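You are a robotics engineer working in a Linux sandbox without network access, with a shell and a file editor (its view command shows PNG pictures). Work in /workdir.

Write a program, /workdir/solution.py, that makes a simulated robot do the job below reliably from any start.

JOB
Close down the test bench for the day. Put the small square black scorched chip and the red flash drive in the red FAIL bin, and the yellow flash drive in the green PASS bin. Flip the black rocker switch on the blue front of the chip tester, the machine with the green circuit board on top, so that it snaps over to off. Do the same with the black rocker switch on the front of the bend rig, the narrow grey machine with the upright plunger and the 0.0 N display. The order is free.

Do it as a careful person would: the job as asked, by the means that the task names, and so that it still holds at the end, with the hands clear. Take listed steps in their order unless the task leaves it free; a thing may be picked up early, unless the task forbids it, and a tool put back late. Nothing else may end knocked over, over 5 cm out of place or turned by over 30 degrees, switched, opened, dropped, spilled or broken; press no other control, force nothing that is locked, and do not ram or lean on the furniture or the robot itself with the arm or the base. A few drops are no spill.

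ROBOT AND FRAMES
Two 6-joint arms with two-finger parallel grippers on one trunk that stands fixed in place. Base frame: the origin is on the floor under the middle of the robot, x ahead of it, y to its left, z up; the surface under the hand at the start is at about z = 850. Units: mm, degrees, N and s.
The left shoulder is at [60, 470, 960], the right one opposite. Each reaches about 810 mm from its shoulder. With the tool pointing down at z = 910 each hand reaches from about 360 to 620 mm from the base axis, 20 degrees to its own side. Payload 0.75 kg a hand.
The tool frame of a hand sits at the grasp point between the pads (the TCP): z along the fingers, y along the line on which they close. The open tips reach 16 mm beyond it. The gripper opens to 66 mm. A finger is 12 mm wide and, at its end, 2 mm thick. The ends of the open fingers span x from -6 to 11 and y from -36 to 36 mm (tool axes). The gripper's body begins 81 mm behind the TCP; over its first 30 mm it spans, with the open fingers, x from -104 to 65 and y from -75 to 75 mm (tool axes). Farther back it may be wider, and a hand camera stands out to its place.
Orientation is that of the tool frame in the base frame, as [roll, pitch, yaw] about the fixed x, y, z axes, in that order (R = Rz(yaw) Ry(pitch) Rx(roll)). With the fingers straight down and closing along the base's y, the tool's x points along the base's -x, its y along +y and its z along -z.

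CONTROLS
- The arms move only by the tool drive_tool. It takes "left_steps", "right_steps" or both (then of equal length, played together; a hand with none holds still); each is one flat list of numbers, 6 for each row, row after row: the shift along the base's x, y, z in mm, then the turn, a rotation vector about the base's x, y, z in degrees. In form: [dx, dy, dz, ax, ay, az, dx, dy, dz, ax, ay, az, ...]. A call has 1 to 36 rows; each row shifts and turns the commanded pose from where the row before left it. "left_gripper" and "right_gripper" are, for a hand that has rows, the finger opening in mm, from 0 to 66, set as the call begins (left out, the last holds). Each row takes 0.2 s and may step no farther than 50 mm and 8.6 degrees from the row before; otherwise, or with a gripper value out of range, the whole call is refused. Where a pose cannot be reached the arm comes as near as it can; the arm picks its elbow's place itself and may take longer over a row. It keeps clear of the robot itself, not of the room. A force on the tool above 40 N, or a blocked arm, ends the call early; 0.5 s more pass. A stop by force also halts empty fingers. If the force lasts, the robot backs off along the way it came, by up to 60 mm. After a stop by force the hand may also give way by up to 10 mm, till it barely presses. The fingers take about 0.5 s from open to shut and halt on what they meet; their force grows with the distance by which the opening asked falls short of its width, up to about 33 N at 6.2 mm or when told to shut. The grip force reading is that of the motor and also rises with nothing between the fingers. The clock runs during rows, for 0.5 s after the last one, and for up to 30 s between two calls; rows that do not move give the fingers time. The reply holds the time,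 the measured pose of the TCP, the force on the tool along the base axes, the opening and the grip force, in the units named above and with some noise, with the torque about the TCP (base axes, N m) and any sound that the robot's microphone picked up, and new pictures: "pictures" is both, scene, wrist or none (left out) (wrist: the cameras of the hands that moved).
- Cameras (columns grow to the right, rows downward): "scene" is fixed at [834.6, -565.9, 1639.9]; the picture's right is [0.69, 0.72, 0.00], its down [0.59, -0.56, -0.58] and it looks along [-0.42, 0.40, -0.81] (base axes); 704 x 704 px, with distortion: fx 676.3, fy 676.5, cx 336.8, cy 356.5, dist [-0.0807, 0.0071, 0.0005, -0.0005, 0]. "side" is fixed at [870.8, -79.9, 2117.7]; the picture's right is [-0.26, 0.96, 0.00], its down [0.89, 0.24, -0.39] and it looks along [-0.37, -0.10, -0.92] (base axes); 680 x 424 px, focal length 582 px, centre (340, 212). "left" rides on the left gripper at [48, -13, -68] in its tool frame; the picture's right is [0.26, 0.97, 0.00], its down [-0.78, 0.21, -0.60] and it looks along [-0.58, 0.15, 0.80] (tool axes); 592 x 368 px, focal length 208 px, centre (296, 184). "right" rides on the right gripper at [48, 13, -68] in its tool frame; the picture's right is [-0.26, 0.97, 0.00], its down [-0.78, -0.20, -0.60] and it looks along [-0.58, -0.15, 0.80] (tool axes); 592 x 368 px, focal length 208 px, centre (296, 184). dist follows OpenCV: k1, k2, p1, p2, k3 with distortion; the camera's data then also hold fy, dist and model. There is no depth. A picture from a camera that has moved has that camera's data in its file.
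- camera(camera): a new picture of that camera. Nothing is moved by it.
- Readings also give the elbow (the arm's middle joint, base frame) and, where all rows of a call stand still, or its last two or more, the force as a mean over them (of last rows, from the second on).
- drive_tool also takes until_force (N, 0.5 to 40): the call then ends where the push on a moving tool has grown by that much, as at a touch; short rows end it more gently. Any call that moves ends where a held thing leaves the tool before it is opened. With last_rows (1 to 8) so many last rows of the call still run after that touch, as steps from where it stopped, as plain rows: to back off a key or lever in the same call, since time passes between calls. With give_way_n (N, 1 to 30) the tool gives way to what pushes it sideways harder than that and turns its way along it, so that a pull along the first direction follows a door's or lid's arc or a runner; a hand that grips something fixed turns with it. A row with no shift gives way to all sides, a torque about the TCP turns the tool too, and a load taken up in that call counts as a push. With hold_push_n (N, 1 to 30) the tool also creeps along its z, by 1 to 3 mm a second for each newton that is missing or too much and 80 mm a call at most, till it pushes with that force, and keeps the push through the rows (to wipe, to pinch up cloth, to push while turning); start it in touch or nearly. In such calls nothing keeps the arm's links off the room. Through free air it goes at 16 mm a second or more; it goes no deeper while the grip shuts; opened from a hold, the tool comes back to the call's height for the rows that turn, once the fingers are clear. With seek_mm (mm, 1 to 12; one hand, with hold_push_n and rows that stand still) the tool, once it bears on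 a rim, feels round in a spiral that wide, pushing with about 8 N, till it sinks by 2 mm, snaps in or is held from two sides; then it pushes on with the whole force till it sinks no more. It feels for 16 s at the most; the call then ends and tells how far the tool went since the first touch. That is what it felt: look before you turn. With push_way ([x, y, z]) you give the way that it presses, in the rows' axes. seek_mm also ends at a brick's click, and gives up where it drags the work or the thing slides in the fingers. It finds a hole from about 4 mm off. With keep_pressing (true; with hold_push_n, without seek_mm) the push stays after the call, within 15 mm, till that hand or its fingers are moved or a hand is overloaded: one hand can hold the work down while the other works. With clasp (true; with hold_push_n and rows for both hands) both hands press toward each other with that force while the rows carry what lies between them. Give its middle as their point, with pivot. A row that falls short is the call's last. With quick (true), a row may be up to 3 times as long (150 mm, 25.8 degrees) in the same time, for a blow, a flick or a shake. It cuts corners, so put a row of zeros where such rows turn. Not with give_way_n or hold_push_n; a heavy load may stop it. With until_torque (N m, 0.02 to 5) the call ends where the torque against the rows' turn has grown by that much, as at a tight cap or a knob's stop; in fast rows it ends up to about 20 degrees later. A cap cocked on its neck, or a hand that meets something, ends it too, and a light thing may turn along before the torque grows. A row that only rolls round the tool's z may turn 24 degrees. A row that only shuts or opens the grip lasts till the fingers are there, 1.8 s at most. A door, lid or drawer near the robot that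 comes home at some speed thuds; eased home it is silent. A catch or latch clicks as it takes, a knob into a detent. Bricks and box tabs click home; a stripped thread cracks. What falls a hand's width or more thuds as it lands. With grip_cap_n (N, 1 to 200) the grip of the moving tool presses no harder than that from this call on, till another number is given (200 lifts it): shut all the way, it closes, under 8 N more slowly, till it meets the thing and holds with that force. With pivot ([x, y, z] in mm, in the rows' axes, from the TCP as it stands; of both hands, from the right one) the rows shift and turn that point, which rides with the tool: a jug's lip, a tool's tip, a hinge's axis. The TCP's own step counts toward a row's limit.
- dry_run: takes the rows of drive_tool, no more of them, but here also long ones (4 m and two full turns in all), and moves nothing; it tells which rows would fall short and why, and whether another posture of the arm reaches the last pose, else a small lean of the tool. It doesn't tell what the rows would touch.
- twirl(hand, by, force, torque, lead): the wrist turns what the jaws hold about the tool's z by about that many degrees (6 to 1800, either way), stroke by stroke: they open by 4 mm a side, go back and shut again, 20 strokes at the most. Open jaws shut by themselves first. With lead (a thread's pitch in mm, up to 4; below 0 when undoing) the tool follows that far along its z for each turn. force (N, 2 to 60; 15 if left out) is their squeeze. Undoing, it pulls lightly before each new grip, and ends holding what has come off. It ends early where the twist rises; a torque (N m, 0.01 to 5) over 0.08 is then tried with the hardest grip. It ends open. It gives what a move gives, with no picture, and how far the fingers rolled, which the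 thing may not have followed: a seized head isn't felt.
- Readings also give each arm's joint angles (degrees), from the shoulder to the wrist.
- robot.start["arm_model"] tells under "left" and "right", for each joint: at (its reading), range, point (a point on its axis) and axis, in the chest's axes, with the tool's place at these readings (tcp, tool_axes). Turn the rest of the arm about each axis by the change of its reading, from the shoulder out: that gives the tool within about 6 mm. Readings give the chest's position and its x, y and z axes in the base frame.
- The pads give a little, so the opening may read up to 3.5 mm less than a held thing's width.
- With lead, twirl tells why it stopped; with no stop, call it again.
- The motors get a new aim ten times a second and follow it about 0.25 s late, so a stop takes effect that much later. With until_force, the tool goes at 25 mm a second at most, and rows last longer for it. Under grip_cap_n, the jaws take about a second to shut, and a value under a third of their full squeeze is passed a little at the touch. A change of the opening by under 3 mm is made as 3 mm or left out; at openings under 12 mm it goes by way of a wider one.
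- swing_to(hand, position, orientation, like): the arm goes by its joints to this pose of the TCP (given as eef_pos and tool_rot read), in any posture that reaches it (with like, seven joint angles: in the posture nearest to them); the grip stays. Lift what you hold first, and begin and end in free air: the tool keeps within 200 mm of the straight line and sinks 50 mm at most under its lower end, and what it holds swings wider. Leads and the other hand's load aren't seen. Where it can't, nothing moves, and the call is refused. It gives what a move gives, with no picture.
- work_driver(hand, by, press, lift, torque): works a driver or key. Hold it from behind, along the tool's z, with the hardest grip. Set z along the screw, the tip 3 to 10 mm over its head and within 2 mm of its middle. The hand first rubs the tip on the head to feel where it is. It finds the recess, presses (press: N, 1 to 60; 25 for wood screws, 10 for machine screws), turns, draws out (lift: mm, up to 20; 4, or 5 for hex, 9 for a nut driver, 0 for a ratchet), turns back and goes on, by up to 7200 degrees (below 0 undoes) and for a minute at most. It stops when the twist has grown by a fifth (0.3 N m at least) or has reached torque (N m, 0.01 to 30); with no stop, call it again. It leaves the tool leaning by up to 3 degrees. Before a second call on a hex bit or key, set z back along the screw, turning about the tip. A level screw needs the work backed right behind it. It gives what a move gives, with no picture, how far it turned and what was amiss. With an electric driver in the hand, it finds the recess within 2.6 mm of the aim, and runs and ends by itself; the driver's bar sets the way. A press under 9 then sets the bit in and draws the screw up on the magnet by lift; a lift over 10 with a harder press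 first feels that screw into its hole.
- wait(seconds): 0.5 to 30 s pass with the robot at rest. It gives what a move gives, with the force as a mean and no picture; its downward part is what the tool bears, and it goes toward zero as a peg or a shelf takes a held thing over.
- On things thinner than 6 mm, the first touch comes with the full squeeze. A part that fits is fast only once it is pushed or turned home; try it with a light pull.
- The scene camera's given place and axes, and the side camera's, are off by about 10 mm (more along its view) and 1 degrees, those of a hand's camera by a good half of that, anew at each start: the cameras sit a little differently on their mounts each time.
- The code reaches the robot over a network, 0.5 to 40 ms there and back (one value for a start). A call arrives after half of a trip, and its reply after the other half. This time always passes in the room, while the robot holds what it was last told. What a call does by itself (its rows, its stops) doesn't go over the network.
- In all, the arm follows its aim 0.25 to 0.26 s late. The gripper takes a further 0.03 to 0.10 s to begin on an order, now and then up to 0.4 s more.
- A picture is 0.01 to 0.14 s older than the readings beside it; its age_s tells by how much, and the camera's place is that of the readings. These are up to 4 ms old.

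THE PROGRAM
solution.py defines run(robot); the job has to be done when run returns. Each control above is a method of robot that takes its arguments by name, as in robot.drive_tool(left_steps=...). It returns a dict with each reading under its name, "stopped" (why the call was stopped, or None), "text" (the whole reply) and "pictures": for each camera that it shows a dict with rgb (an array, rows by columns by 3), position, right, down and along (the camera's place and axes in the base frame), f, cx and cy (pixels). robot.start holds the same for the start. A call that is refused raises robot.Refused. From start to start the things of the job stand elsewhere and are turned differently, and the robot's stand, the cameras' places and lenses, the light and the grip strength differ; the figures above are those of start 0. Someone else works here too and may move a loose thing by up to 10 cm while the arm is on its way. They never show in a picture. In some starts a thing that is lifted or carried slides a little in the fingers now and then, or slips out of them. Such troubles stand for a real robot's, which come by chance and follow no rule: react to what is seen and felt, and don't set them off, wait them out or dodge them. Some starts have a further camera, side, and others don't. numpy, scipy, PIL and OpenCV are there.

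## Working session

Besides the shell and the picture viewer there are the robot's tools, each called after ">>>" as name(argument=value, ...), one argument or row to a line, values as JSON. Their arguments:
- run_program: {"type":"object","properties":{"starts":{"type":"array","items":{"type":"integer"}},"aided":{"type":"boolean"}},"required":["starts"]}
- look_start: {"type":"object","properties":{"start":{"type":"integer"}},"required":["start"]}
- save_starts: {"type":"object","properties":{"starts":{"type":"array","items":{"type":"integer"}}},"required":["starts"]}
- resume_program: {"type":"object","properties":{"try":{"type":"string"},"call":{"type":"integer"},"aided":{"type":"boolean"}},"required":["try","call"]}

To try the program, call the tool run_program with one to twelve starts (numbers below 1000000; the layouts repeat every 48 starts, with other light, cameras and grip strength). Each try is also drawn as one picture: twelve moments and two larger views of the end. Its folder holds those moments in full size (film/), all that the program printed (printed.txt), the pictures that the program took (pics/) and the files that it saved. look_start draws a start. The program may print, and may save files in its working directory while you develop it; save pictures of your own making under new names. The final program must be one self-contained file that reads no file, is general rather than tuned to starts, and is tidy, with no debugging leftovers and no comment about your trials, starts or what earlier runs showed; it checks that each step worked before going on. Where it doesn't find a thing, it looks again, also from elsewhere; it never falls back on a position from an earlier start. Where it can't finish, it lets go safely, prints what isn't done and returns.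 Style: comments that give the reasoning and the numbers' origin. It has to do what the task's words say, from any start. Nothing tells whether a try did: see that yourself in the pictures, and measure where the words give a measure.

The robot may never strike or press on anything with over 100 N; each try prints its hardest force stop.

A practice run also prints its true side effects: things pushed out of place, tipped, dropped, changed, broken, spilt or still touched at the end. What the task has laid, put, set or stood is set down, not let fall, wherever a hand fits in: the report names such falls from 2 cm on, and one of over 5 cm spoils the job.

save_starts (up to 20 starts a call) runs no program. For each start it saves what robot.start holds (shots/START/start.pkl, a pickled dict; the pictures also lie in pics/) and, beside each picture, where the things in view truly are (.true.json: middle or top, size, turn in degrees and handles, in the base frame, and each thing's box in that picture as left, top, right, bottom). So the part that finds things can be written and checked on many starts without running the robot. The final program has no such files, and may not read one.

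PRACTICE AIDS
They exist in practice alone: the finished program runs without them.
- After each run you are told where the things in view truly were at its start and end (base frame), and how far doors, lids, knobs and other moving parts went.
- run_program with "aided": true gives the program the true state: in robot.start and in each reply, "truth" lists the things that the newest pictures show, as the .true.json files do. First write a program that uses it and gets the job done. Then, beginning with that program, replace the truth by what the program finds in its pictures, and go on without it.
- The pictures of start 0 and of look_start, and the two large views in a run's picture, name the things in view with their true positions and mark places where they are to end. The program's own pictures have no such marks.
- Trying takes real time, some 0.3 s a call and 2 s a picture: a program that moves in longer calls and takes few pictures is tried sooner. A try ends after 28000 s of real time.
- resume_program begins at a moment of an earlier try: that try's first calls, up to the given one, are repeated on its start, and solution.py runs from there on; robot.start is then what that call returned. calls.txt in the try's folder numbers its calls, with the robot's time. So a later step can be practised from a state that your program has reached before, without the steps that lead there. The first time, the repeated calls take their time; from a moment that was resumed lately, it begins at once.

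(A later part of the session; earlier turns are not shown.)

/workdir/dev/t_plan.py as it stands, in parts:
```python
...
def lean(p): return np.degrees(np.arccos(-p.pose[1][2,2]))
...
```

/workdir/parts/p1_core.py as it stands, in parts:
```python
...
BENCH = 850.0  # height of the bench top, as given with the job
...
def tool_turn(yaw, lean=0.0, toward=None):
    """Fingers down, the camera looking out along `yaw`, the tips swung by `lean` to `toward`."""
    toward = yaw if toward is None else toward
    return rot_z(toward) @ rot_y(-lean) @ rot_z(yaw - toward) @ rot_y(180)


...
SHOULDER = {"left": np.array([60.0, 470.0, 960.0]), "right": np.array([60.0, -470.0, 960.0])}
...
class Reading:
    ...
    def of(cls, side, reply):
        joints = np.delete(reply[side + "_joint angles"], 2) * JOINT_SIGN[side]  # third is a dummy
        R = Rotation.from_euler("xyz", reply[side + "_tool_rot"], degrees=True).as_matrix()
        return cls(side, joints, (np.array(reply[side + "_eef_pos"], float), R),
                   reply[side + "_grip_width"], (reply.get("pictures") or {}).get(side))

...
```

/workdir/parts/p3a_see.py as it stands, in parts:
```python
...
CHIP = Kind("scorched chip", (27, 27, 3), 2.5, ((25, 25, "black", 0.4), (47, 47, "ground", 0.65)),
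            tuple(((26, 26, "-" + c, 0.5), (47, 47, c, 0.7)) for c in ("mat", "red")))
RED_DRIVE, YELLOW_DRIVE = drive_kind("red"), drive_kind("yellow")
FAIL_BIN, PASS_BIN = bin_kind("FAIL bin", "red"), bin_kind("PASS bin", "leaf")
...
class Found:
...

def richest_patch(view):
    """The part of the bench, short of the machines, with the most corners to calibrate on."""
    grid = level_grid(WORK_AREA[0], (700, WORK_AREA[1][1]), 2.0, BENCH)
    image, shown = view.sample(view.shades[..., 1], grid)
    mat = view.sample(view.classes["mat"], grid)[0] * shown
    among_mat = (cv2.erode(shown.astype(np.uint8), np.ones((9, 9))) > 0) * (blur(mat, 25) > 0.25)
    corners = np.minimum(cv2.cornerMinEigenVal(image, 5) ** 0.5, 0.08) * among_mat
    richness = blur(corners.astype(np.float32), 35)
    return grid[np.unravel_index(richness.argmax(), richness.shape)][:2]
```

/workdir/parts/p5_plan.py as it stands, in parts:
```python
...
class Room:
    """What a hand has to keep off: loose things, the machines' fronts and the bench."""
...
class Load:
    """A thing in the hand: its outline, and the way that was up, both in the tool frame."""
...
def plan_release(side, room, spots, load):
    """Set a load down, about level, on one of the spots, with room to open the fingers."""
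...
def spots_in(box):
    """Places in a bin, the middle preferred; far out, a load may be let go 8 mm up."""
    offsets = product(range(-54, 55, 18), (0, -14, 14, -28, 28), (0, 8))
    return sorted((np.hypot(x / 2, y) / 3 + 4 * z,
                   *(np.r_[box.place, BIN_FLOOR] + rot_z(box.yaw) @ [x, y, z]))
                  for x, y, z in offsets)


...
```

```bash
cd /workdir && cat parts/p4_arm.py parts/p5_plan.py dev/x0.py
```

```text
# ---------------------------------------------------------------- moving an arm

class Arm:
    """One arm, steered by its true pose: the reading, corrected by the calibration.

    The soft joints rest up to 2 cm off their command, so every move is given as a step from
    where the hand is, and is followed by corrections where the place matters.
    """

    def __init__(self, robot, side):
        self.robot, self.side = robot, side
        self.reply, self.reading = robot.start, Reading.of(side, robot.start)
        (p, R), camera = self.reading.pose, given_camera(self.reading.picture)
        self.mount = R.T @ (camera[0] - p), R.T @ camera[1]
        self.joint_error = np.zeros(6)
        self.calibrated = False

    @property
    def pose(self):
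        return self.reading.true_pose(self.joint_error)

    def drive(self, rows, grip=None, **options):
        """Play rows; tells why they were stopped, or None."""
        if grip is not None:
            options[self.side + "_gripper"] = float(grip)
        for first in range(0, len(rows), 36):
            options[self.side + "_steps"] = np.ravel(rows[first:first + 36]).astype(float).tolist()
            self.reply = self.robot.drive_tool(**options)
            self.reading = Reading.of(self.side, self.reply)
            if self.reply["stopped"]:
                break
        return self.reply["stopped"]

    def follow(self, path, pace=35.0, **options):
        """Go through a list of poses on straight lines, `pace` mm a row."""
        rows = []
        for a, b in zip([self.pose] + path, path):
            step = np.r_[b[0] - a[0], turn_between(a[1], b[1])]
            n = int(max(np.linalg.norm(step[:3]) / pace, np.linalg.norm(step[3:]) / 8)) + 1
            rows += [step / n] * n
        return self.drive(rows + [np.zeros(6)], **options)

    def sweep(self, goal):
        """A straight line to `goal` on which the hand turns as the joints would turn it, so the
        wrist never takes the short way through its end stop."""
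        start, end = self.reading.joints + self.joint_error, inverse(self.side, goal)
        here = self.pose[0]
        n = int(np.abs(end - start).max() / 30) + 1
        return [(here + s * (goal[0] - here), forward(self.side, start + s * (end - start))[1])
                for s in np.arange(1, n) / n] + [goal]

    def settle(self, goal, within=1.5, tries=6):
        """Correct the pose till it is `within` so many mm, and about as many degrees, of goal."""
        for _ in range(tries):
            if self.miss(goal) < within:
                break
            self.follow([goal])
        return self.miss(goal) < within

    def miss(self, goal):
        p, R = self.pose
        return max(np.linalg.norm(goal[0] - p), np.linalg.norm(turn_between(R, goal[1])))

    def look(self):
        """A picture from the hand at rest. It is older than its reading, so wait a row first."""
        self.drive([np.zeros(6)], pictures="wrist")
        return hand_view(self.reading, self.joint_error, self.mount)


# ---------------------------------------------------------------- choosing poses

TRAVEL_LEVEL = BENCH + 80.0  # the bins' rims, the 2 cm that an arm may sag, and 1 cm to spare
ENOUGH_ROOM = 6.0  # about twice what the calibrated hand is off


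def lines(*corners):
    """Points at most 1 cm apart along a chain of corners, so that no bin wall fits between."""
    corners = np.array(corners, float)
    return np.vstack([np.linspace(a, b, int(np.linalg.norm(b - a) / 10) + 2)
                      for a, b in zip(corners, corners[1:])])


def rectangle(x0, x1, y, z):
    return lines((x0, -y, z), (x1, -y, z), (x1, y, z), (x0, y, z), (x0, -y, z))


FINGER = np.vstack([lines((-27, 6, -49), (-3, 1, 16), (8, 1, 16), (29, 6, -49)),
                    lines((-24, 30, -55), (-22, 35, -42), (-17, 23, -31), (-3, 3, 16),
                          (8, 3, 16), (17, 23, -31), (22, 35, -42), (24, 30, -55))])
# Within the given outline of the body: the finger rails, the block on the outer side, and the
# hand camera on its stalk on the inner side.
BODY = np.vstack([rectangle(-35, 35, 75, -81), rectangle(-104, 65, 23, -81),
                  rectangle(-104, 65, 23, -135), rectangle(42, 62, 26, -63)])


def within_reach(side, pose):
    """Whether the joints get there with room to correct, and with the wrist clearly bent.

    A straight wrist lines up both roll joints, and the hand then strays from its path.
    """
    if not 200 < stretch(side, pose) < STRETCHED - 6:
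        return False
    q = inverse(side, pose)
    return q[1] < 68 and 15 < q[4] < 120 and abs(q[5]) < 150


def raised(side, pose, height):
    """A pose lifted by `height`, mostly back along the fingers, which keeps their aim in view,
    and drawn in as far as it takes not to stretch the arm more."""
    fingers = pose[1][:, 2]
    inward = -rot_z(bearing(pose[0] - HAND * fingers - SHOULDER[side]))[:, 0]
    p = pose[0] + height * (0.3 * UP + 0.7 * fingers / min(fingers[2], -0.5))
    for _ in range(60):
        if stretch(side, (p, pose[1])) <= max(stretch(side, pose), STRETCHED - 20):
            break
        p = p + 2 * inward
    return p, pose[1]


def between(a, b, share):
    """A pose on the straight line between two with the same orientation."""
    return a[0] + share * (b[0] - a[0]), a[1]


NO_LOAD = np.zeros((0, 3))


def half_size(kind):
    """Half the length and width of a thing; a drive's plug may be at either end."""
    return np.array(kind.size[:2]) / 2 + [12 * (kind in (RED_DRIVE, YELLOW_DRIVE)), 0]


@dataclass
class Room:
    """What a hand has to keep off: loose things, the machines' fronts and the bench."""
    things: list
    panels: list

    def clearance(self, pose, opening, load=NO_LOAD):
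        """Least distance from the hand, and the points `load` that it holds, to any of them."""
        cloud = np.vstack([BODY, *on_fingers(FINGER, opening), load]) @ pose[1].T + pose[0]
        gaps = [cloud[:len(BODY), 2] - BENCH - 8]  # tweezers and boards lie about, up to 8 mm high
        for thing in self.things:
            aside = np.max(np.abs(in_frame_of(thing, cloud)) - half_size(thing.kind), axis=1)
            if thing.kind in BINS:
                aside = np.abs(aside + 1.5) - 1.5  # hollow, with 3 mm walls
            above = cloud[:, 2] - thing.floor - thing.kind.size[2]
            gaps.append(np.hypot(np.maximum(aside, 0), np.maximum(above, 0)))
        for panel in self.panels:
            # The tester's dial stands out by 22 mm; all that is higher is set back.
            ahead = (panel.place - cloud) @ rot_z(panel.yaw)[:, 0]
            gaps.append(ahead - np.where(cloud[:, 2] < BENCH + 90, 22, 0))
        return min(gap.min() for gap in gaps)


@dataclass
class Plan:
    """A pose down at the work, and the one at travel level from which it is reached."""
    cost: float
    pose: tuple
    above: tuple
    opening: float

    def gap(self, room, load=NO_LOAD):
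        """The tightest place on the way down; one that is too tight ends the search."""
        gap = np.inf
        for share in (0, 0.25, 0.5, 0.75):
            if gap > ENOUGH_ROOM / 2:
                pose = between(self.pose, self.above, share)
                gap = min(gap, room.clearance(pose, self.opening, load))
        return gap


def best_plan(side, room, hands, spots, load=NO_LOAD):
    """The cheapest pair of a hand (cost, orientation, opening) and a spot (cost, x, y, z) that
    fits, with the fingertips over the spot and the lowest point at its height; or None.

    A stretched arm is hard to steer, and a tight fit leaves nothing for errors: both cost extra.
    """
    spots, choices = np.array(spots), []
    for cost, R, opening in hands:
        fingers = on_fingers(FINGER, opening).reshape(-1, 3)
        # A leaning finger stands on one corner of its end, and that is where it grips.
        tips = R @ (TIP + [4 * np.clip(-4 * R[2, 0], -1, 1), 0, 0])
        places = spots[:, 1:] - [tips[0], tips[1], np.min(np.vstack([fingers, load]) @ R[2])]
        far = np.linalg.norm(places - HAND * R[:, 2] - SHOULDER[side], axis=1)
        costs = cost + spots[:, 0] + 0.8 * np.maximum(far - 565, 0)
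        choices += [(c, p, R, opening) for c, p, d in zip(costs, places, far) if d < STRETCHED - 6]
    best = None
    for cost, p, R, opening in sorted(choices, key=lambda choice: choice[0])[:4000]:
        if best and cost >= best.cost:
            break
        if room.clearance((p, R), opening, load) < ENOUGH_ROOM or not within_reach(side, (p, R)):
            continue
        low = p[2] + np.min(np.vstack([TIP, load]) @ R[2])
        plan = Plan(cost, (p, R), raised(side, (p, R), TRAVEL_LEVEL - low), opening)
        gap = plan.gap(room, load)
        plan.cost += 4 * max(18 - gap, 0) + abs(inverse(side, plan.pose)[5]) / 12
        if gap > ENOUGH_ROOM and within_reach(side, plan.above):
            best = plan if best is None or plan.cost < best.cost else best
    return best


def clutter(thing, yaw, opening):
    """Share of the bench beside a thing, where the fingertips come down, that is not bare."""
    if thing.view is None or thing.floor != BENCH:
        return 0.0
    strip = level_grid((-9, thing.kind.size[1] / 2 + 5), (9.1, opening / 2 + 8), 2.0, 0.0)
    strips = np.array([strip, strip * [1, -1, 1]]) @ rot_z(yaw).T
    return 1 - mat_share(thing.view, strips + np.r_[thing.place, BENCH])


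def plan_grasp(side, room, thing):
    """Pinch a thing across its width, with both fingertips down on what it lies on.

    The hand may lean about the line on which the fingers close. Last resorts for reach and room
    are to meet the thing askew, which the fingers straighten out, and, for the thicker drives,
    to lean a little sideways.
    """
    hands = []
    turns = range(0, 360, 90 if thing.kind is CHIP else 180)
    sideways = (0,) if thing.kind is CHIP else (0, -7, 7)
    for quarter, skew, spare in product(turns, (0, -12, 12, -24, 24), (24, 12)):
        yaw, opening = thing.yaw + quarter + skew, thing.kind.size[1] + spare + abs(skew) / 3
        cost = 2 * abs(skew) + 2 * (24 - spare) + 150 * clutter(thing, yaw, opening)
        for lean, roll in product(range(-30, 51, 5), sideways):
            R = turn(roll * rot_z(yaw)[:, 0]) @ tool_turn(yaw, lean)
            hands.append((cost + lean ** 2 / 30 + 3 * abs(roll), R, opening))
    return best_plan(side, room, hands, [(0, *thing.place, thing.floor)])


@dataclass
class Load:
    """A thing in the hand: its outline, and the way that was up, both in the tool frame."""
    kind: Kind
    outline: np.ndarray
    up: np.ndarray

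    @classmethod
    def of(cls, thing, pose):
        x, y = half_size(thing.kind)
        flat = rectangle(-x, x, y, 0) @ rot_z(bearing(pose[1][:, 1]) + 90).T
        outline = (flat + np.r_[thing.place, thing.floor] - pose[0]) @ pose[1]
        return cls(thing.kind, outline, UP @ pose[1])


def plan_release(side, room, spots, load):
    """Set a load down, about level, on one of the spots, with room to open the fingers."""
    toward = bearing(np.array(spots[0][1:]) - SHOULDER[side])
    hands = []
    for yaw, lean, roll in product(range(-90, 91, 15), range(0, 46, 5), (0, -15, 15)):
        R = turn(roll * rot_z(toward + yaw)[:, 0]) @ tool_turn(toward + yaw, lean)
        tilt = np.degrees(np.arccos(min(R[2] @ load.up, 1)))
        if tilt < 32:
            hands.append((lean / 3 + tilt ** 2 / 15, R, load.kind.size[1] + 12))
    return best_plan(side, room, hands, spots, load.outline)


def spots_in(box):
    """Places in a bin, the middle preferred; far out, a load may be let go 8 mm up."""
    offsets = product(range(-54, 55, 18), (0, -14, 14, -28, 28), (0, 8))
    return sorted((np.hypot(x / 2, y) / 3 + 4 * z,
                   *(np.r_[box.place, BIN_FLOOR] + rot_z(box.yaw) @ [x, y, z]))
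                  for x, y, z in offsets)


def viewpoint(side, room, target, height=300.0, yaw=0.0, lean=0.0, toward=0.0, aim=17.0):
    """A pose whose camera is `height` over the bench and has `target` in the clear.

    The fingertips lie 24 degrees off the tool's z, as the camera sees them; `aim` is that angle
    for the target. Yaw and the way of the lean count from the arm's own direction. For far
    targets the hand stays back and leans out more.
    """
    way = bearing(target - SHOULDER[side])
    for more in range(0, 61, 5):
        R = rot_z(way) @ rot_y(-more) @ tool_turn(yaw, lean, toward)
        ray = R @ rot_y(-aim)[:, 2]
        if ray[2] < -0.25:
            pose = target + ray * (BENCH + height - target[2]) / ray[2] - R @ [48, 0, -68], R
            if (within_reach(side, pose) and stretch(side, pose) < 570
                    and inverse(side, pose)[4] > 25 and room.clearance(pose, OPEN) > 30):
                return pose
    return None


NOSE = np.array([-3.0, 0.0, 16.0])  # the edge of the shut fingertips that leads in a push


def pressing_pose(side, nose, bend=15.0):
    """The hand pointing out along the arm with its nose at a point, as level as a wrist bend of
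    `bend` allows. Near full stretch the shoulder's stop at 70 degrees leaves less bend."""
    way = nose - SHOULDER[side]
    bend = min(bend, np.interp(np.hypot(*way[:2]), (700, 785, 803), (45, 15, 7)))
    for lean in np.arange(74, 20, -0.25):
        R = tool_turn(bearing(way), lean)
        if inverse(side, (nose - R @ NOSE, R))[4] >= bend:
            break
    return nose - R @ NOSE, R


# ---- dev helpers
import pickle
np.set_printoptions(precision=1,suppress=True,linewidth=200)
LOG=[]
import builtins
def dbg(*a):
    with open('dbg.txt','a') as f: builtins.print(*a,file=f)
class Spy:
    def __init__(s,r): s.r=r; s.start=r.start; s.Refused=r.Refused; s.tag=''; LOG.append(('start',{},r.start))
    def __getattr__(s,n):
        def f(**k):
            o=getattr(s.r,n)(**k); LOG.append((s.tag,k,o)); return o
        return f
def show(a,goal=None,tag=''):
    p,R=a.pose; o=a.reply; h=a.side
    e='' if goal is None else f'err {p-goal[0]} {turn_between(goal[1],R)}'
    dbg(len(LOG)-1,tag,p,e,'F',np.array(o[h+'_wrist_force']),'q',a.reading.joints,'w',o[h+'_grip_width'],o[h+'_finger_force'],o['stopped'] or '', [l for l in o['text'].split('\n') if 'sound' in l or 'heard' in l or 'click' in l] or '')
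def truth(robot):
    T={}
    for t in robot.start['truth']: T.setdefault(t['name'],[]).append(t)
    return T
PARK={h:(SHOULDER[h]+[290,0,100],tool_turn(0)) for h in SHOULDER}
SURVEY=[(0,10,0,1090),(50,5,60,1030),(-50,10,-60,1030),(20,30,0,1000),(-25,25,-50,1070),(30,20,70,1100)]
def survey(a,centre):
    Rs=[]
    az=bearing(centre-SHOULDER[a.side][:2])
    for yaw,lean,toward,z in SURVEY:
        R=tool_turn(az*0.5+yaw,lean,az*0.5+toward)
        ray=R@rot_y(-20)[:,2]; cam=R@a.mount[0]
        p=np.r_[centre,BENCH]-ray*(z+cam[2]-BENCH)/-ray[2]-cam
        while stretch(a.side,(p,R))>570 or p[0]>560: p=p-5*rot_z(az)[:,0]
        st=a.follow(a.sweep((p,R)),grip=OPEN)
        if st: show(a,(p,R),'STOP')
        a.look(); Rs.append(a.reading)
    m=fit_mount(Rs,a.mount); a.mount=m or a.mount
    a.joint_error,n=fit_joint_errors(Rs,a.mount,centre); a.calibrated=True
    a.views=[hand_view(r,a.joint_error,a.mount) for r in Rs]
    dbg('cal',a.side,m is not None,a.mount[0],a.joint_error,n)
def run(robot):
    robot=Spy(robot); arms={h:Arm(robot,h) for h in SHOULDER}
    try: exp(robot,arms)
    finally: pickle.dump((LOG,{h:(a.joint_error,a.mount) for h,a in arms.items()}),open('log.pkl','wb'))
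```

```bash
cd /workdir && cat dev/x1.py dev/x2.py dev/ld.py dev/t_see.py dev/t_fix.py dev/t_wr.py dev/t_plan.py dev/t_pan.py dev/mont.py dev/t_misc.py; ls runs runs/*
```

```text
def exp(robot,arms):
    T=truth(robot); chip=np.array(T['scorched chip'][0]['centre'][:2])
    for a in arms.values(): a.follow(a.sweep(PARK[a.side]))
    a=min(arms.values(),key=lambda a:np.linalg.norm(chip-SHOULDER[a.side][:2]))
    survey(a,chip+[20,-90])
    az=bearing(chip-SHOULDER[a.side][:2])
    R=tool_turn(az,10); g=(np.r_[chip,930]-25*rot_z(az)[:,0],R)
    a.follow(a.sweep(g)); show(a,g,'hover')
    f=find_thing(a.look(),CHIP,chip,40); print(f.place,f.yaw,f.score)
    yaw=(f.yaw-az+45)%90-45+az
    R=tool_turn(yaw,0); g=(np.r_[f.place,BENCH+16+25],R)
    a.follow([g],grip=46); show(a,g,'pre')
    for i in range(6): a.follow([g]); show(a,g,'corr')
    f=find_thing(a.look(),CHIP,chip,40); print(f.place,f.yaw,f.score)
    g=(np.r_[f.place,BENCH+16+8],R)
    for i in range(4): a.follow([g]); show(a,g,'corr')
    robot.tag='down'
    for i in range(9): a.drive([[0,0,-2,0,0,0],[0]*6,[0]*6]); show(a,g,'down'); print('    mean',a.reply.get(a.side+'_mean force'),a.reply[a.side+'_wrist_torque'])
    a.look()
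    a.drive([[0]*6]*4,grip=0); show(a,g,'shut'); a.look()
    a.drive([[0,0,10,0,0,0]]*6+[[0]*6]); show(a,g,'lift'); a.look()
    print([t for t in a.reply['truth'] if 'scorched' in t['name']])
    # panels
    robot.tag='panel'
    a.drive([[0,0,-10,0,0,0]]*5+[[0]*6],until_force=8); show(a,g,'set');a.drive([[0]*6]*4,grip=46);a.drive([[0,0,20,0,0,0]]*4+[[0]*6])
    for n in('chip tester power switch','bend rig power switch'):
        c=np.array(T[n][0]['centre']); az=bearing(c-SHOULDER[a.side])
        if np.linalg.norm((c-SHOULDER[a.side])[:2])>800: continue
        for back,up,lean in((170,70,45),(90,45,55),(45,20,60)):
            R=tool_turn(az,lean); g=(c-back*rot_z(az)[:,0]+[0,0,up],R)
            a.follow(a.sweep(g),grip=66); a.settle(g,3); a.look(); show(a,g,n[:4])
        a.follow([(c-170*rot_z(az)[:,0]+[0,0,70],R)])
def exp(robot,arms):
    T=truth(robot); chip=np.array(T['scorched chip'][0]['centre'][:2])
    for a in arms.values(): a.follow(a.sweep(PARK[a.side]))
    NOSE=np.array([-3,0,16.])
    for M in(RIG,TESTER):
        n=M.name+' power switch'
        c=np.array(T[n][0]['centre']) if n in T else np.r_[chip+[180,80 if M is TESTER else -150],888]
        a=min(arms.values(),key=lambda a:np.linalg.norm((c-SHOULDER[a.side])[:2]))
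        if not a.calibrated: survey(a,chip+[20,-90])
        P=find_panel(a.views,M); dbg(M.name,P.place,P.yaw,P.score)
        az=bearing(P.place-SHOULDER[a.side]); d=rot_z(az)[:,0]
        dist=np.linalg.norm((P.place-SHOULDER[a.side])[:2]); lean=60 if dist<775 else 73; dbg('dist',dist)
        R=tool_turn(az,lean)
        def at(back,up=0): return P.place+[0,0,10+up]-back*d-R@NOSE,R
        a.follow(a.sweep(at(130,70)),grip=66); show(a,at(130,70),'far')
        for back,up in((70,15),(40,0)):
            a.follow([at(back,up)]); show(a,at(back,up),'near'); P=refine_panel([a.look()],P,1.5,-62,False); dbg('   ',P.place,P.score)
        a.follow([at(30)],grip=0); a.drive([[0]*6]*2); show(a,at(30),'shut')
        a.follow([at(18)],pace=5); show(a,at(18),'18')
        for i in range(14):
            a.drive([list(1.5*d)+[0]*3]*2+[[0]*6],pictures='wrist' if i>2 else 'none'); p,Rr=a.pose
            st=[t['now'] for t in a.reply.get('truth',[]) if t['name']==n]
            show(a,None,f'push {(p+Rr@NOSE-P.place)@rot_z(az)} {st}')
            if st and st[0]<-5 or a.reply['stopped']: break
        dbg(a.reply['text'][-300:])
        a.follow([at(40)],pace=10); a.drive([[0]*6]*3,grip=66); a.look(); show(a,at(40),'back')
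        a.follow([at(70,15)]); a.look(); a.follow([at(150,90)]); a.follow(a.sweep(PARK[a.side]))
import glob,pickle,json,time
exec(''.join(open(f).read() for f in sorted(glob.glob('/workdir/parts/p*.py'))))
from mont import mont
np.set_printoptions(precision=2,suppress=True,linewidth=200)
def nominal_mount(r):
    c=given_camera(r.picture); return r.pose[1].T@(c[0]-r.pose[0]),r.pose[1].T@c[1]
from ld import *
import sys
def truth_of(T,kind):
    if kind==CHIP: c=[t for t in T if t['name']=='scorched chip']
    elif kind in BINS: c=[t for t in T if t['name']==kind.name.lower()]
    else: c=[t for t in T if t['name']=='flash drive']
    return c
def err(f,T):
    best=None
    for t in truth_of(T,f.kind):
        c=np.array(t['centre'][:2]); per=90 if f.kind==CHIP else 180
        if t['name']=='flash drive': c=c-6*rot_z(t['yaw'])[:2,0]
        e=np.r_[f.place-c,(f.yaw-t['yaw']-90*(f.kind in BINS)+per/2)%per-per/2]
        if best is None or np.hypot(*e[:2])<np.hypot(*best[:2]): best=e
    return best
KINDS=(CHIP,RED_DRIVE,YELLOW_DRIVE,FAIL_BIN,PASS_BIN)
if __name__=='__main__':
  for run,h in(('004_start1','right'),('004_start13','left')):
    L=pickle.load(open(f'../runs/{run}/log.pkl','rb')); T=L[0][2]['truth']
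    S=[v for v in pickle.load(open(f'../runs/{run}/sfm_{h}.pkl','rb'))]; Rs=[Reading.of(h,v['o']) for v in S]
    c=np.array(truth_of(T,CHIP)[0]['centre'][:2])+[0,-80]
    m=fit_mount(Rs[:8],nominal_mount(Rs[0])); e,n=fit_joint_errors(Rs[:8],m,c)
    for mode in('new','sfm'):
        E={k:[] for k in KINDS}
        for r,s in zip(Rs,S):
            if s['n']<30: continue
            v=hand_view(r,e,m)
            if mode=='sfm': v.camera=(s['t'],s['R'])
            for k in KINDS:
                f=find_thing(v,k); d=err(f,T)
                if f.score>.5 and f.shown>.8 and np.hypot(*d[:2])<40: E[k].append(np.r_[d,f.score])
        for k in KINDS:
            if E[k]: print(run,mode,k.name,len(E[k]),np.mean(E[k],0),np.std(E[k],0))
from t_see import *
from multiprocessing import Pool
cv2.setNumThreads(1)
def one(s):
    o=pickle.load(open(f'../shots/{s}/start.pkl','rb')); out=[]
    for c in('scene','side'):
        T=json.load(open(f'../shots/{s}/pics/000_{c}.true.json'))['things']; v=View(o['pictures'][c])
        for k in KINDS:
            f=find_thing(v,k); out.append((s,c,k.name,err(f,T),f.score,f.place))
    return out
def report(R,tol):
    for k in KINDS:
        r=[x for x in R if x[2]==k.name]; ok=[x for x in r if x[3] is not None and np.hypot(*x[3][:2])<tol]
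        bad=sorted([x for x in r if not any(x is y for y in ok)],key=lambda x:-x[4])
        print(k.name,len(ok),'/',len(r),'score pct',np.percentile([x[4] for x in ok],[0,10,25,50,90]),'err p90',np.percentile(np.abs([x[3] for x in ok]),90,axis=0))
        print('   bad:',' '.join(f'{x[0]}{x[1][:2]}:{x[4]:.2f}@{x[5].astype(int).tolist()}' for x in bad[:8]))
if __name__=='__main__':
    report(sum(Pool(2).map(one,range(40)),[]),60)
from t_fix import *
D=pickle.load(open('wv.pkl','rb'))
def onew(i):
    d=D[i]; out=[]
    for n,o in enumerate(d['o']):
        v=hand_view(Reading.of(d['h'],o),d['e'],d['m'])
        for k in KINDS:
            f=find_thing(v,k); out.append((i,f'{n:02d}',k.name,err(f,d['T']),f.score,f.place))
    return out
if __name__=='__main__':
    R=sum(Pool(2).map(onew,range(4)),[]); report(R,25)
    for i in range(4):
        for k in KINDS:
            e=[x[3] for x in R if x[0]==i and x[2]==k.name and x[4]>.6 and x[3] is not None]
            if e: print(i,k.name,len(e),np.mean(e,0),np.std(e,0))
from t_see import *
from multiprocessing import Pool
def layout(s):
    T={}
    for c in('scene','side','left','right'):
        for t in json.load(open(f'../shots/{s}/pics/000_{c}.true.json'))['things']: T[(t['name'],tuple(t['centre']))]=t
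    return list(T.values())
def world(s):
    T=layout(s); o=pickle.load(open(f'../shots/{s}/start.pkl','rb')); W={}
    for k in(CHIP,)+BINS:
        t=truth_of(T,k)[0]; W[k]=Found(k,np.array(t['centre'][:2]),t['yaw']+90*(k in BINS),1)
    D=[Found(None,np.array(t['centre'][:2])-6*rot_z(t['yaw'])[:2,0],t['yaw'],1) for t in truth_of(T,RED_DRIVE)]
    y=max((find_thing(View(o['pictures'][c]),YELLOW_DRIVE) for c in('scene','side')),key=lambda f:f.score)
    D.sort(key=lambda d:np.linalg.norm(d.place-y.place))
    W[YELLOW_DRIVE]=replace(D[0],kind=YELLOW_DRIVE)
    if len(D)>1: W[RED_DRIVE]=replace(D[1],kind=RED_DRIVE)
    sw=[t for t in T if t['name'] in('chip tester power switch','bend rig power switch')]
    return W,[Panel(RIG,np.array(t['centre']),bearing(t['axis'])+90,1) for t in sw]
def lean(p): return np.degrees(np.arccos(-p.pose[1][2,2]))
def one(s):
    W,P=WS[s]; out=f'{s:2d} '; t=time.time()
    for k,b in((CHIP,FAIL_BIN),(RED_DRIVE,FAIL_BIN),(YELLOW_DRIVE,PASS_BIN)):
        if k not in W: out+=' ? |'; continue
        room=Room([f for f in W.values() if f.kind!=k],P); out+=k.name[0]+':'
        for h in SHOULDER:
            g=plan_grasp(h,room,W[k])
            if g:
                r=plan_release(h,room,spots_in(W[b]),load_of(W[k],g.pose),k.size[1])
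                out+=f' {h[0].upper()}{g.cost:.0f}/{lean(g):.0f}>'+(f'{r.cost:.0f}/{lean(r):.0f}' if r else 'X')
        out+=' | '
    return out+f'{time.time()-t:.0f}s'
import os
if os.path.exists('ws.pkl'): WS=[({k:Found(k,*w[k.name]) for k in KINDS if k.name in w},[Panel(RIG,*p) for p in P]) for w,P in pickle.load(open('ws.pkl','rb'))]
else:
    WS=[world(s) for s in range(40)]
    pickle.dump([({k.name:(f.place,f.yaw,1) for k,f in W.items()},[(p.place,p.yaw,1) for p in P]) for W,P in WS],open('ws.pkl','wb'))
if __name__=='__main__':
    cv2.setNumThreads(1)
    print('\n'.join(Pool(2).map(one,range(40))))
from ld import *
L,C=pickle.load(open('../runs/005_start0/log.pkl','rb')); e,m=C['right']
V={i:hand_view(Reading.of('right',L[i][2]),e,m) for i in (4,6,8,10,12,14,49,52,54,60,63,65)}
for M,ids in((TESTER,(49,52,54)),(RIG,(49,60,63,65))):
    t=time.time(); p=find_panel([V[i] for i in (4,6,8,10,12,14)],M); print(M.name,p.place,p.yaw,p.score,time.time()-t)
    for i in ids:
        q=refine_panel([V[i]],p); r=refine_panel([V[i]],q,1.5,-62,False); print('  ',i,q.place,round(q.yaw,1),round(q.score,2),r.place,round(r.score,2))
for d in pickle.load(open('wv.pkl','rb')):
    V=[hand_view(Reading.of(d['h'],o),d['e'],d['m']) for o in d['o']]
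    for M in(TESTER,RIG):
        T=[t for t in d['T'] if t['name']==M.name+' power switch'][0]
        for k in(0,6,12):
            p=find_panel(V[k:k+6],M); print(d['run'],d['h'],M.name,p.place-T['centre'],round(p.yaw-bearing(T['axis'])-90,1),round(p.score,2))
import sys, cv2, numpy as np
def mont(ims, cols, out, scale=1, labels=None):
    ims=[cv2.imread(i) if isinstance(i,str) else i for i in ims]
    ims=[cv2.resize(i,None,fx=scale,fy=scale,interpolation=cv2.INTER_AREA if scale<1 else cv2.INTER_CUBIC) if scale!=1 else i.copy() for i in ims]
    h=max(i.shape[0] for i in ims); w=max(i.shape[1] for i in ims)
    rows=(len(ims)+cols-1)//cols
    M=np.zeros((rows*h,cols*w,3),np.uint8)
    for k,i in enumerate(ims):
        if i.ndim==2: i=cv2.cvtColor(i,cv2.COLOR_GRAY2BGR)
        if labels: cv2.putText(i,str(labels[k]),(4,16),cv2.FONT_HERSHEY_SIMPLEX,0.55,(0,255,255),2)
        M[k//cols*h:k//cols*h+i.shape[0],k%cols*w:k%cols*w+i.shape[1]]=i
    cv2.imwrite(out,M)
from t_plan import *
for s in range(40):
    o=pickle.load(open(f'../shots/{s}/start.pkl','rb')); T=layout(s); b=np.mean([t['centre'][:2] for t in T if t['name']=='test board'],0)
    print((richest_patch(View(o['pictures']['scene']))-b).astype(int),end=' ')
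print()
for run in('006_start0','006_start6'):
    L,C=pickle.load(open(f'../runs/{run}/log.pkl','rb')); e,m=C['right']
    V={i:hand_view(Reading.of('right',o),e,m) for i,(t,k,o) in enumerate(L) if i and (o.get('pictures') or {}).get('right')}
    for M in(RIG,TESTER):
        P=find_panel(list(V.values())[:6],M)
        print(run,M.name,{i:round(l,2) for i,v in V.items() if (l:=lettering(v,refine_panel([v],P))) is not None})
runs:
003_start0
004_start1
004_start13
004_start3
005_start0
006_start0
006_start6

runs/003_start0:
calls.txt
film
film.png
log.pkl
pics
printed.txt
solution.py

runs/004_start1:
calls.txt
film
film.png
log.pkl
pics
printed.txt
sfm_right.pkl
solution.py

runs/004_start13:
calls.txt
film
film.png
log.pkl
pics
printed.txt
sfm_left.pkl
solution.py

runs/004_start3:
calls.txt
film
film.png
log.pkl
pics
printed.txt
sfm_left.pkl
sfm_right.pkl
solution.py

runs/005_start0:
calls.txt
film
film.png
log.pkl
pics
printed.txt
solution.py

runs/006_start0:
calls.txt
dbg.txt
film
film.png
log.pkl
pics
printed.txt
solution.py

runs/006_start6:
calls.txt
dbg.txt
film
film.png
log.pkl
pics
printed.txt
solution.py
```

View /workdir/start0/pics/000_scene.png

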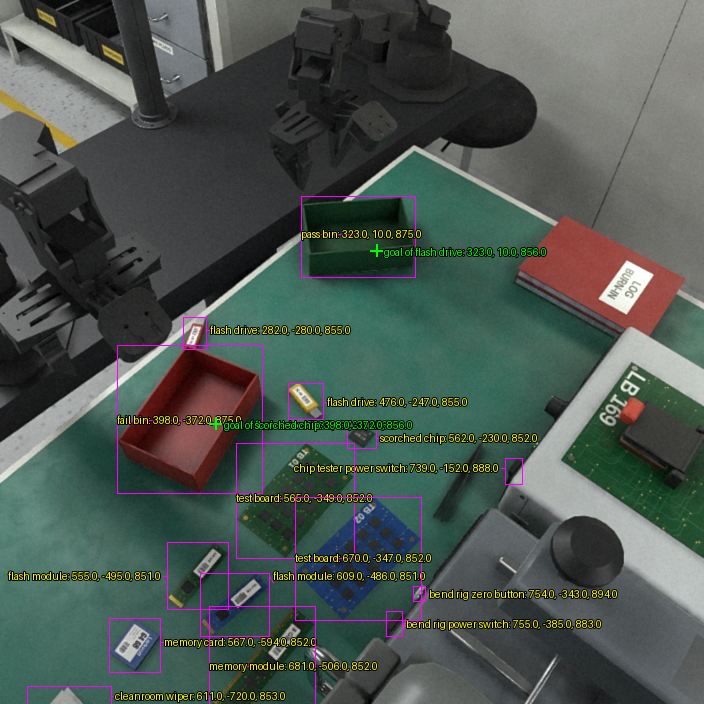

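```bash
cd /workdir/dev && python3 - <<'E'
import re
s=open('../parts/p3a_see.py').read()
i=s.index('\n\ndef richest_patch')
open('../parts/p3a_see.py','w').write(s[:i])
s=open('t_plan.py').read()
s=s.replace("load_of(W[k],g.pose),k.size[1])","Load.of(W[k],g.pose))")
open('t_plan.py','w').write(s)
E
tail -5 ../parts/p3a_see.py; time python3 t_fix.py; time python3 t_wr.py | head -12; time python3 t_plan.py
```

```text
def mat_share(view, points):
    """Share of some points on the bench that is not seen to be anything but bare mat."""
    mat, shown = view.sample(view.classes["mat"], points.reshape(1, -1, 3))
    return np.mean(np.where(shown, mat, 1))
scorched chip 80 / 80 score pct [0.68 0.76 0.78 0.82 0.87] err p90 [16.35 19.8   3.  ]
   bad: 
red flash drive 73 / 80 score pct [0.41 0.62 0.68 0.73 0.83] err p90 [16.67 18.59  1.  ]
   bad: 21sc:0.56@[356, -220] 31si:0.48@[302, -124] 4si:0.46@[528, -560] 25sc:0.46@[606, 713] 13si:0.46@[597, -303] 25si:0.39@[511, 719] 33si:0.37@[247, -474]
yellow flash drive 80 / 80 score pct [0.46 0.65 0.71 0.75 0.82] err p90 [15.86 19.84  2.  ]
   bad: 
FAIL bin 73 / 80 score pct [0.45 0.75 0.85 0.93 0.96] err p90 [17.5 21.5  1. ]
   bad: 39sc:0.81@[402, 157] 31si:0.75@[639, 512] 38si:0.73@[583, 452] 3si:0.72@[585, 457] 21sc:0.71@[660, 183] 6si:0.65@[608, 289] 30si:0.48@[667, 287]
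PASS bin 77 / 80 score pct [0.34 0.67 0.8  0.88 0.93] err p90 [17.9 18.7  1. ]
   bad: 26si:0.26@[567, 237] 17si:0.16@[340, 67] 29si:0.11@[804, 706]
scorched chip 61 / 80 score pct [0.37 0.69 0.77 0.85 0.88] err p90 [ 9.25 16.25  4.  ]
   bad: 008:0.63@[682, -745] 004:0.63@[683, -746] 009:0.60@[683, -746] 013:0.56@[682, -754] 001:0.54@[680, -755] 017:0.51@[683, -753] 311:0.50@[726, -101] 301:0.49@[729, -104]
red flash drive 58 / 80 score pct [0.39 0.54 0.73 0.81 0.89] err p90 [ 8.18 12.79  3.  ]
   bad: 210:0.38@[612, -26] 315:0.38@[649, 218] 200:0.38@[408, -2] 206:0.38@[449, -143] 314:0.38@[651, 104] 013:0.38@[647, -525] 311:0.38@[579, 144] 307:0.38@[507, 330]
yellow flash drive 43 / 80 score pct [0.37 0.42 0.57 0.78 0.89] err p90 [ 8.14 11.96  2.  ]
   bad: 004:0.45@[650, -581] 304:0.41@[678, 89] 208:0.40@[592, -215] 019:0.39@[660, -560] 210:0.38@[612, -26] 209:0.38@[532, -30] 102:0.38@[315, -135] 206:0.38@[449, -143]
FAIL bin 19 / 80 score pct [0.21 0.32 0.44 0.51 0.73] err p90 [14.3  8.7  2. ]
   bad: 118:0.28@[316, -272] 307:0.27@[638, 753] 219:0.26@[343, -262] 305:0.25@[402, -14] 208:0.22@[626, 528] 012:0.22@[419, -541] 018:0.20@[422, -538] 011:0.20@[432, -508]
PASS bin 14 / 80 score pct [0.15 0.18 0.23 0.31 0.55] err p90 [14.8  8.5 11.5]
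   bad: 201:0.48@[308, 221] 112:0.28@[246, 212] 314:0.22@[518, 207] 002:0.19@[504, -77] 313:0.19@[618, 208] 318:0.18@[369, 630] 302:0.18@[382, 626] 211:0.18@[311, 244]
0 scorched chip 13 [  4.33 -75.71  -8.08] [ 19.96 154.38  15.14]
0 red flash drive 14 [-3.49 -8.47 -1.64] [1.14 1.54 1.04]
 0 s: R2/5>2/0 | r: R7/0>6/0 | y: R4/5>20/0 | 2s
 1 s: R10/15>12/10 | r: R7/0>13/0 | y: R5/0>15/5 | 2s
 2 s: L1/0>5/0 | r: L5/0>13/0 | y: L2/0>10/0 | 2s
 3 s: L29/25>X R127/40>52/20 | r: L14/0>X R28/25>34/10 | y: L1/0>9/0 R22/20>X | 5s
 4 s: L20/20>14/15 R105/40>52/20 | r: L1/0>40/15 R106/31>33/15 | y: L2/5>19/0 R82/31>X | 5s
 5 s: L65/25>15/15 R114/40>54/20 | r: L5/5>21/5 | y: L43/25>30/5 | 3s
 6 s: R60/15>10/10 | r: L154/41>X R0/0>11/0 | y: R24/0>50/15 | 2s
 7 s: R3/5>7/0 | r: R7/0>13/0 | y: R3/0>63/16 | 2s
 8 s: R6/10>8/5 | r: L78/40>X R3/0>12/0 | y: R7/0>81/21 | 2s
 9 s: L3/0>5/0 | r: L2/0>11/0 | y: L2/0>8/0 | 1s
10 s: L2/0>0/0 | r: L1/0>7/0 | y: L32/20>33/0 | 1s
11 s: R3/5>2/0 | r: R6/0>8/0 | y: R10/5>34/5 | 1s
12 s: R4/0>5/0 | r: R1/0>13/0 | y: R33/10>24/0 | 2s
13 s: L2/0>4/0 | r: L4/0>12/0 | y: L2/0>12/0 | 1s
14 s: L3/0>4/0 | r: L3/0>12/0 | y: L1/0>12/0 | 2s
15 s: R9/15>12/10 | r: R2/0>14/0 | y: R4/0>37/15 | 2s
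16 s: R41/20>13/10 | r: L124/41>X R4/0>9/0 | y: R41/20>30/5 | 2s
17 s: R5/10>10/5 | r: R24/9>18/0 | y: R1/0>10/0 | 2s
18 s: R4/0>6/0 | r: R2/0>12/0 | y: R2/0>10/0 | 1s
19 s: R7/10>5/5 | r: R5/0>8/0 | y: R1/5>43/15 | 2s
20 s: L1/0>1/0 | r: L5/0>7/0 | y: L3/0>8/0 | 1s
21 s: R22/5>5/0 | r: R7/0>12/0 | y: R23/5>107/25 | 2s
22 s: L104/30>X | r: L2/0>84/21 R179/45>66/25 | y: L7/0>19/5 R16/20>X | 4s
23 s: R17/20>12/10 | r: R3/0>9/0 | y: R3/0>5/0 | 1s
24 s: R34/30>27/15 | r: L27/25>X R7/0>10/0 | y: R83/21>X | 3s
25 s: L3/0>6/0 | r: L15/20>29/5 | y: L3/0>8/0 | 2s
26 s: L2/0>2/0 | r: L0/0>7/0 | y: L6/0>11/0 | 1s
27 s: R1/0>5/0 | r: R2/0>13/0 | y: R3/0>23/5 | 2s
28 s: R3/0>1/0 | r: L76/40>X R5/0>8/0 | y: R4/0>142/30 | 1s
29 s: L1/0>2/0 | r: L3/0>9/0 | y: L4/0>10/0 | 1s
30 s: R8/15>10/10 | r: L14/20>X R7/0>11/0 | y: R16/20>X | 2s
31 s: L27/25>79/25 R173/45>76/25 | r: L2/0>65/18 R59/12>18/0 | y: L2/5>14/0 | 7s
32 s: R7/10>7/5 | r: L17/15>X R6/5>17/0 | y: R5/0>51/15 | 3s
33 s: R16/5>7/0 | r: R3/0>11/0 | y: R17/20>79/29 | 3s
34 s: R3/5>2/0 | r: L67/30>X R6/0>4/0 | y: R13/5>23/5 | 1s
35 s: L0/0>1/0 | r: L11/15>27/0 | y: L7/0>7/0 | 1s
36 s: L1/0>6/0 | r: L6/0>13/0 | y: L0/0>9/0 | 1s
37 s: R2/5>7/0 | r: R6/0>11/0 | y: L150/45>59/25 R6/0>20/5 | 3s
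38 s: L25/25>X R51/30>23/15 | r: L2/0>X R31/25>33/5 | y: L5/0>11/0 R149/41>X | 4s
39 s: L1/0>0/0 | r: L7/0>8/0 | y: L7/0>9/0 | 1s
real	1m39.092s
user	3m4.951s
sys	0m9.071s

real	1m45.308s
user	3m15.663s
sys	0m9.482s

real	0m44.573s
user	1m23.857s
sys	0m0.210s
```

```bash
cd /workdir/dev && cat > t_relay.py <<'E'
from t_plan import *
for s in (7,8,21,24,28,30,33,22,31,3,38):
    W,P=WS[s]
    print(s,{k.name[:4]:(f.place.astype(int).tolist(),int(f.yaw)) for k,f in W.items()},[p.place.astype(int).tolist() for p in P])
    for b,k in((PASS_BIN,YELLOW_DRIVE),(FAIL_BIN,CHIP)):
      for h in SHOULDER:
        f=Found(k,np.zeros(2),0,1); pose=(np.array([0,0,BENCH+16]),tool_turn(0,10))
        r=plan_release(h,Room([W[PASS_BIN],W[FAIL_BIN]],P),spots_in(W[b]),Load.of(f,pose))
        print('   ',b.name,h,int(np.linalg.norm(W[b].place-SHOULDER[h][:2])),r and (int(r.cost),int(lean(r))),end='')
    print()
E
python3 t_relay.py
```

```text
7 {'scor': ([579, -244], -36), 'red ': ([430, -353], 106), 'yell': ([362, -245], -108), 'FAIL': ([442, -484], 199), 'PASS': ([414, 60], 250)} [[751, -170, 888], [775, -401, 883]]
    PASS bin left 541 (12, 0)    PASS bin right 637 (59, 17)    FAIL bin left 1027 None    FAIL bin right 382 (8, 4)
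8 {'scor': ([583, -226], 142), 'red ': ([359, -146], 78), 'yell': ([503, -211], -71), 'FAIL': ([359, -426], 153), 'PASS': ([518, 1], -82)} [[727, -141, 888], [725, -374, 883]]
    PASS bin left 655 (72, 24)    PASS bin right 656 (71, 24)    FAIL bin left 944 None    FAIL bin right 302 (7, 4)
21 {'scor': ([573, -258], -38), 'red ': ([319, -267], 134), 'yell': ([529, -227], -159), 'FAIL': ([340, -518], 205), 'PASS': ([518, 21], -17)} [[728, -202, 888], [708, -434, 883]]
    PASS bin left 641 (57, 21)    PASS bin right 671 (91, 24)    FAIL bin left 1026 None    FAIL bin right 284 (7, 4)
24 {'scor': ([606, -127], -176), 'red ': ([347, -106], 135), 'yell': ([533, -55], -16), 'FAIL': ([410, -360], -11), 'PASS': ([476, 85], 154)} [[742, -90, 888], [721, -322, 883]]
    PASS bin left 566 (19, 0)    PASS bin right 693 (116, 30)    FAIL bin left 900 None    FAIL bin right 366 (8, 4)
28 {'scor': ([563, -245], 64), 'red ': ([394, -157], 100), 'yell': ([496, -209], -96), 'FAIL': ([384, -518], 61), 'PASS': ([573, 3], 105)} [[740, -184, 888], [716, -416, 883]]
    PASS bin left 693 (117, 30)    PASS bin right 697 (121, 33)    FAIL bin left 1039 None    FAIL bin right 327 (4, 4)
30 {'scor': ([569, -152], -157), 'red ': ([393, -50], 131), 'yell': ([547, -77], -151), 'FAIL': ([324, -227], 3), 'PASS': ([534, 81], -25)} [[753, -84, 888], [735, -317, 883]]
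    PASS bin left 613 (43, 17)    PASS bin right 726 None    FAIL bin left 745 None    FAIL bin right 358 (7, 4)
33 {'scor': ([573, -234], -60), 'red ': ([300, -245], 82), 'yell': ([592, -160], -121), 'FAIL': ([353, -491], 192), 'PASS': ([390, 106], 74)} [[788, -185, 888], [759, -417, 883]]
    PASS bin left 491 (13, 0)    PASS bin right 663 (81, 25)    FAIL bin left 1004 None    FAIL bin right 293 (8, 4)
22 {'scor': ([585, 42], 115), 'red ': ([352, 199], 109), 'yell': ([322, 91], 44), 'FAIL': ([423, -85], 253), 'PASS': ([547, 179], 14)} [[728, 118, 888], [720, -115, 883]]
    PASS bin left 567 (18, 4)    PASS bin right 811 None    FAIL bin left 663 (86, 21)    FAIL bin right 529 (8, 4)
31 {'scor': ([554, 79], 18), 'red ': ([316, 92], 149), 'yell': ([522, 157], -42), 'FAIL': ([278, -131], -86), 'PASS': ([396, 320], 240)} [[732, 133, 888], [719, -100, 883]]
    PASS bin left 367 (12, 0)    PASS bin right 858 None    FAIL bin left 639 (69, 21)    FAIL bin right 403 (7, 4)
3 {'scor': ([534, 64], 98), 'red ': ([440, 53], -139), 'yell': ([286, 97], 110), 'FAIL': ([308, -233], 169), 'PASS': ([281, 220], 188)} [[691, 117, 888], [689, -116, 883]]
    PASS bin left 333 (14, 0)    PASS bin right 724 None    FAIL bin left 745 None    FAIL bin right 343 (6, 4)
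38 {'scor': ([499, 28], 82), 'red ': ([316, 103], 106), 'yell': ([431, 153], 20), 'FAIL': ([318, -240], -58), 'PASS': ([317, 307], 122)} [[704, 84, 888], [705, -149, 883]]
    PASS bin left 304 (17, 0)    PASS bin right 818 None    FAIL bin left 755 None    FAIL bin right 345 (3, 4)
```

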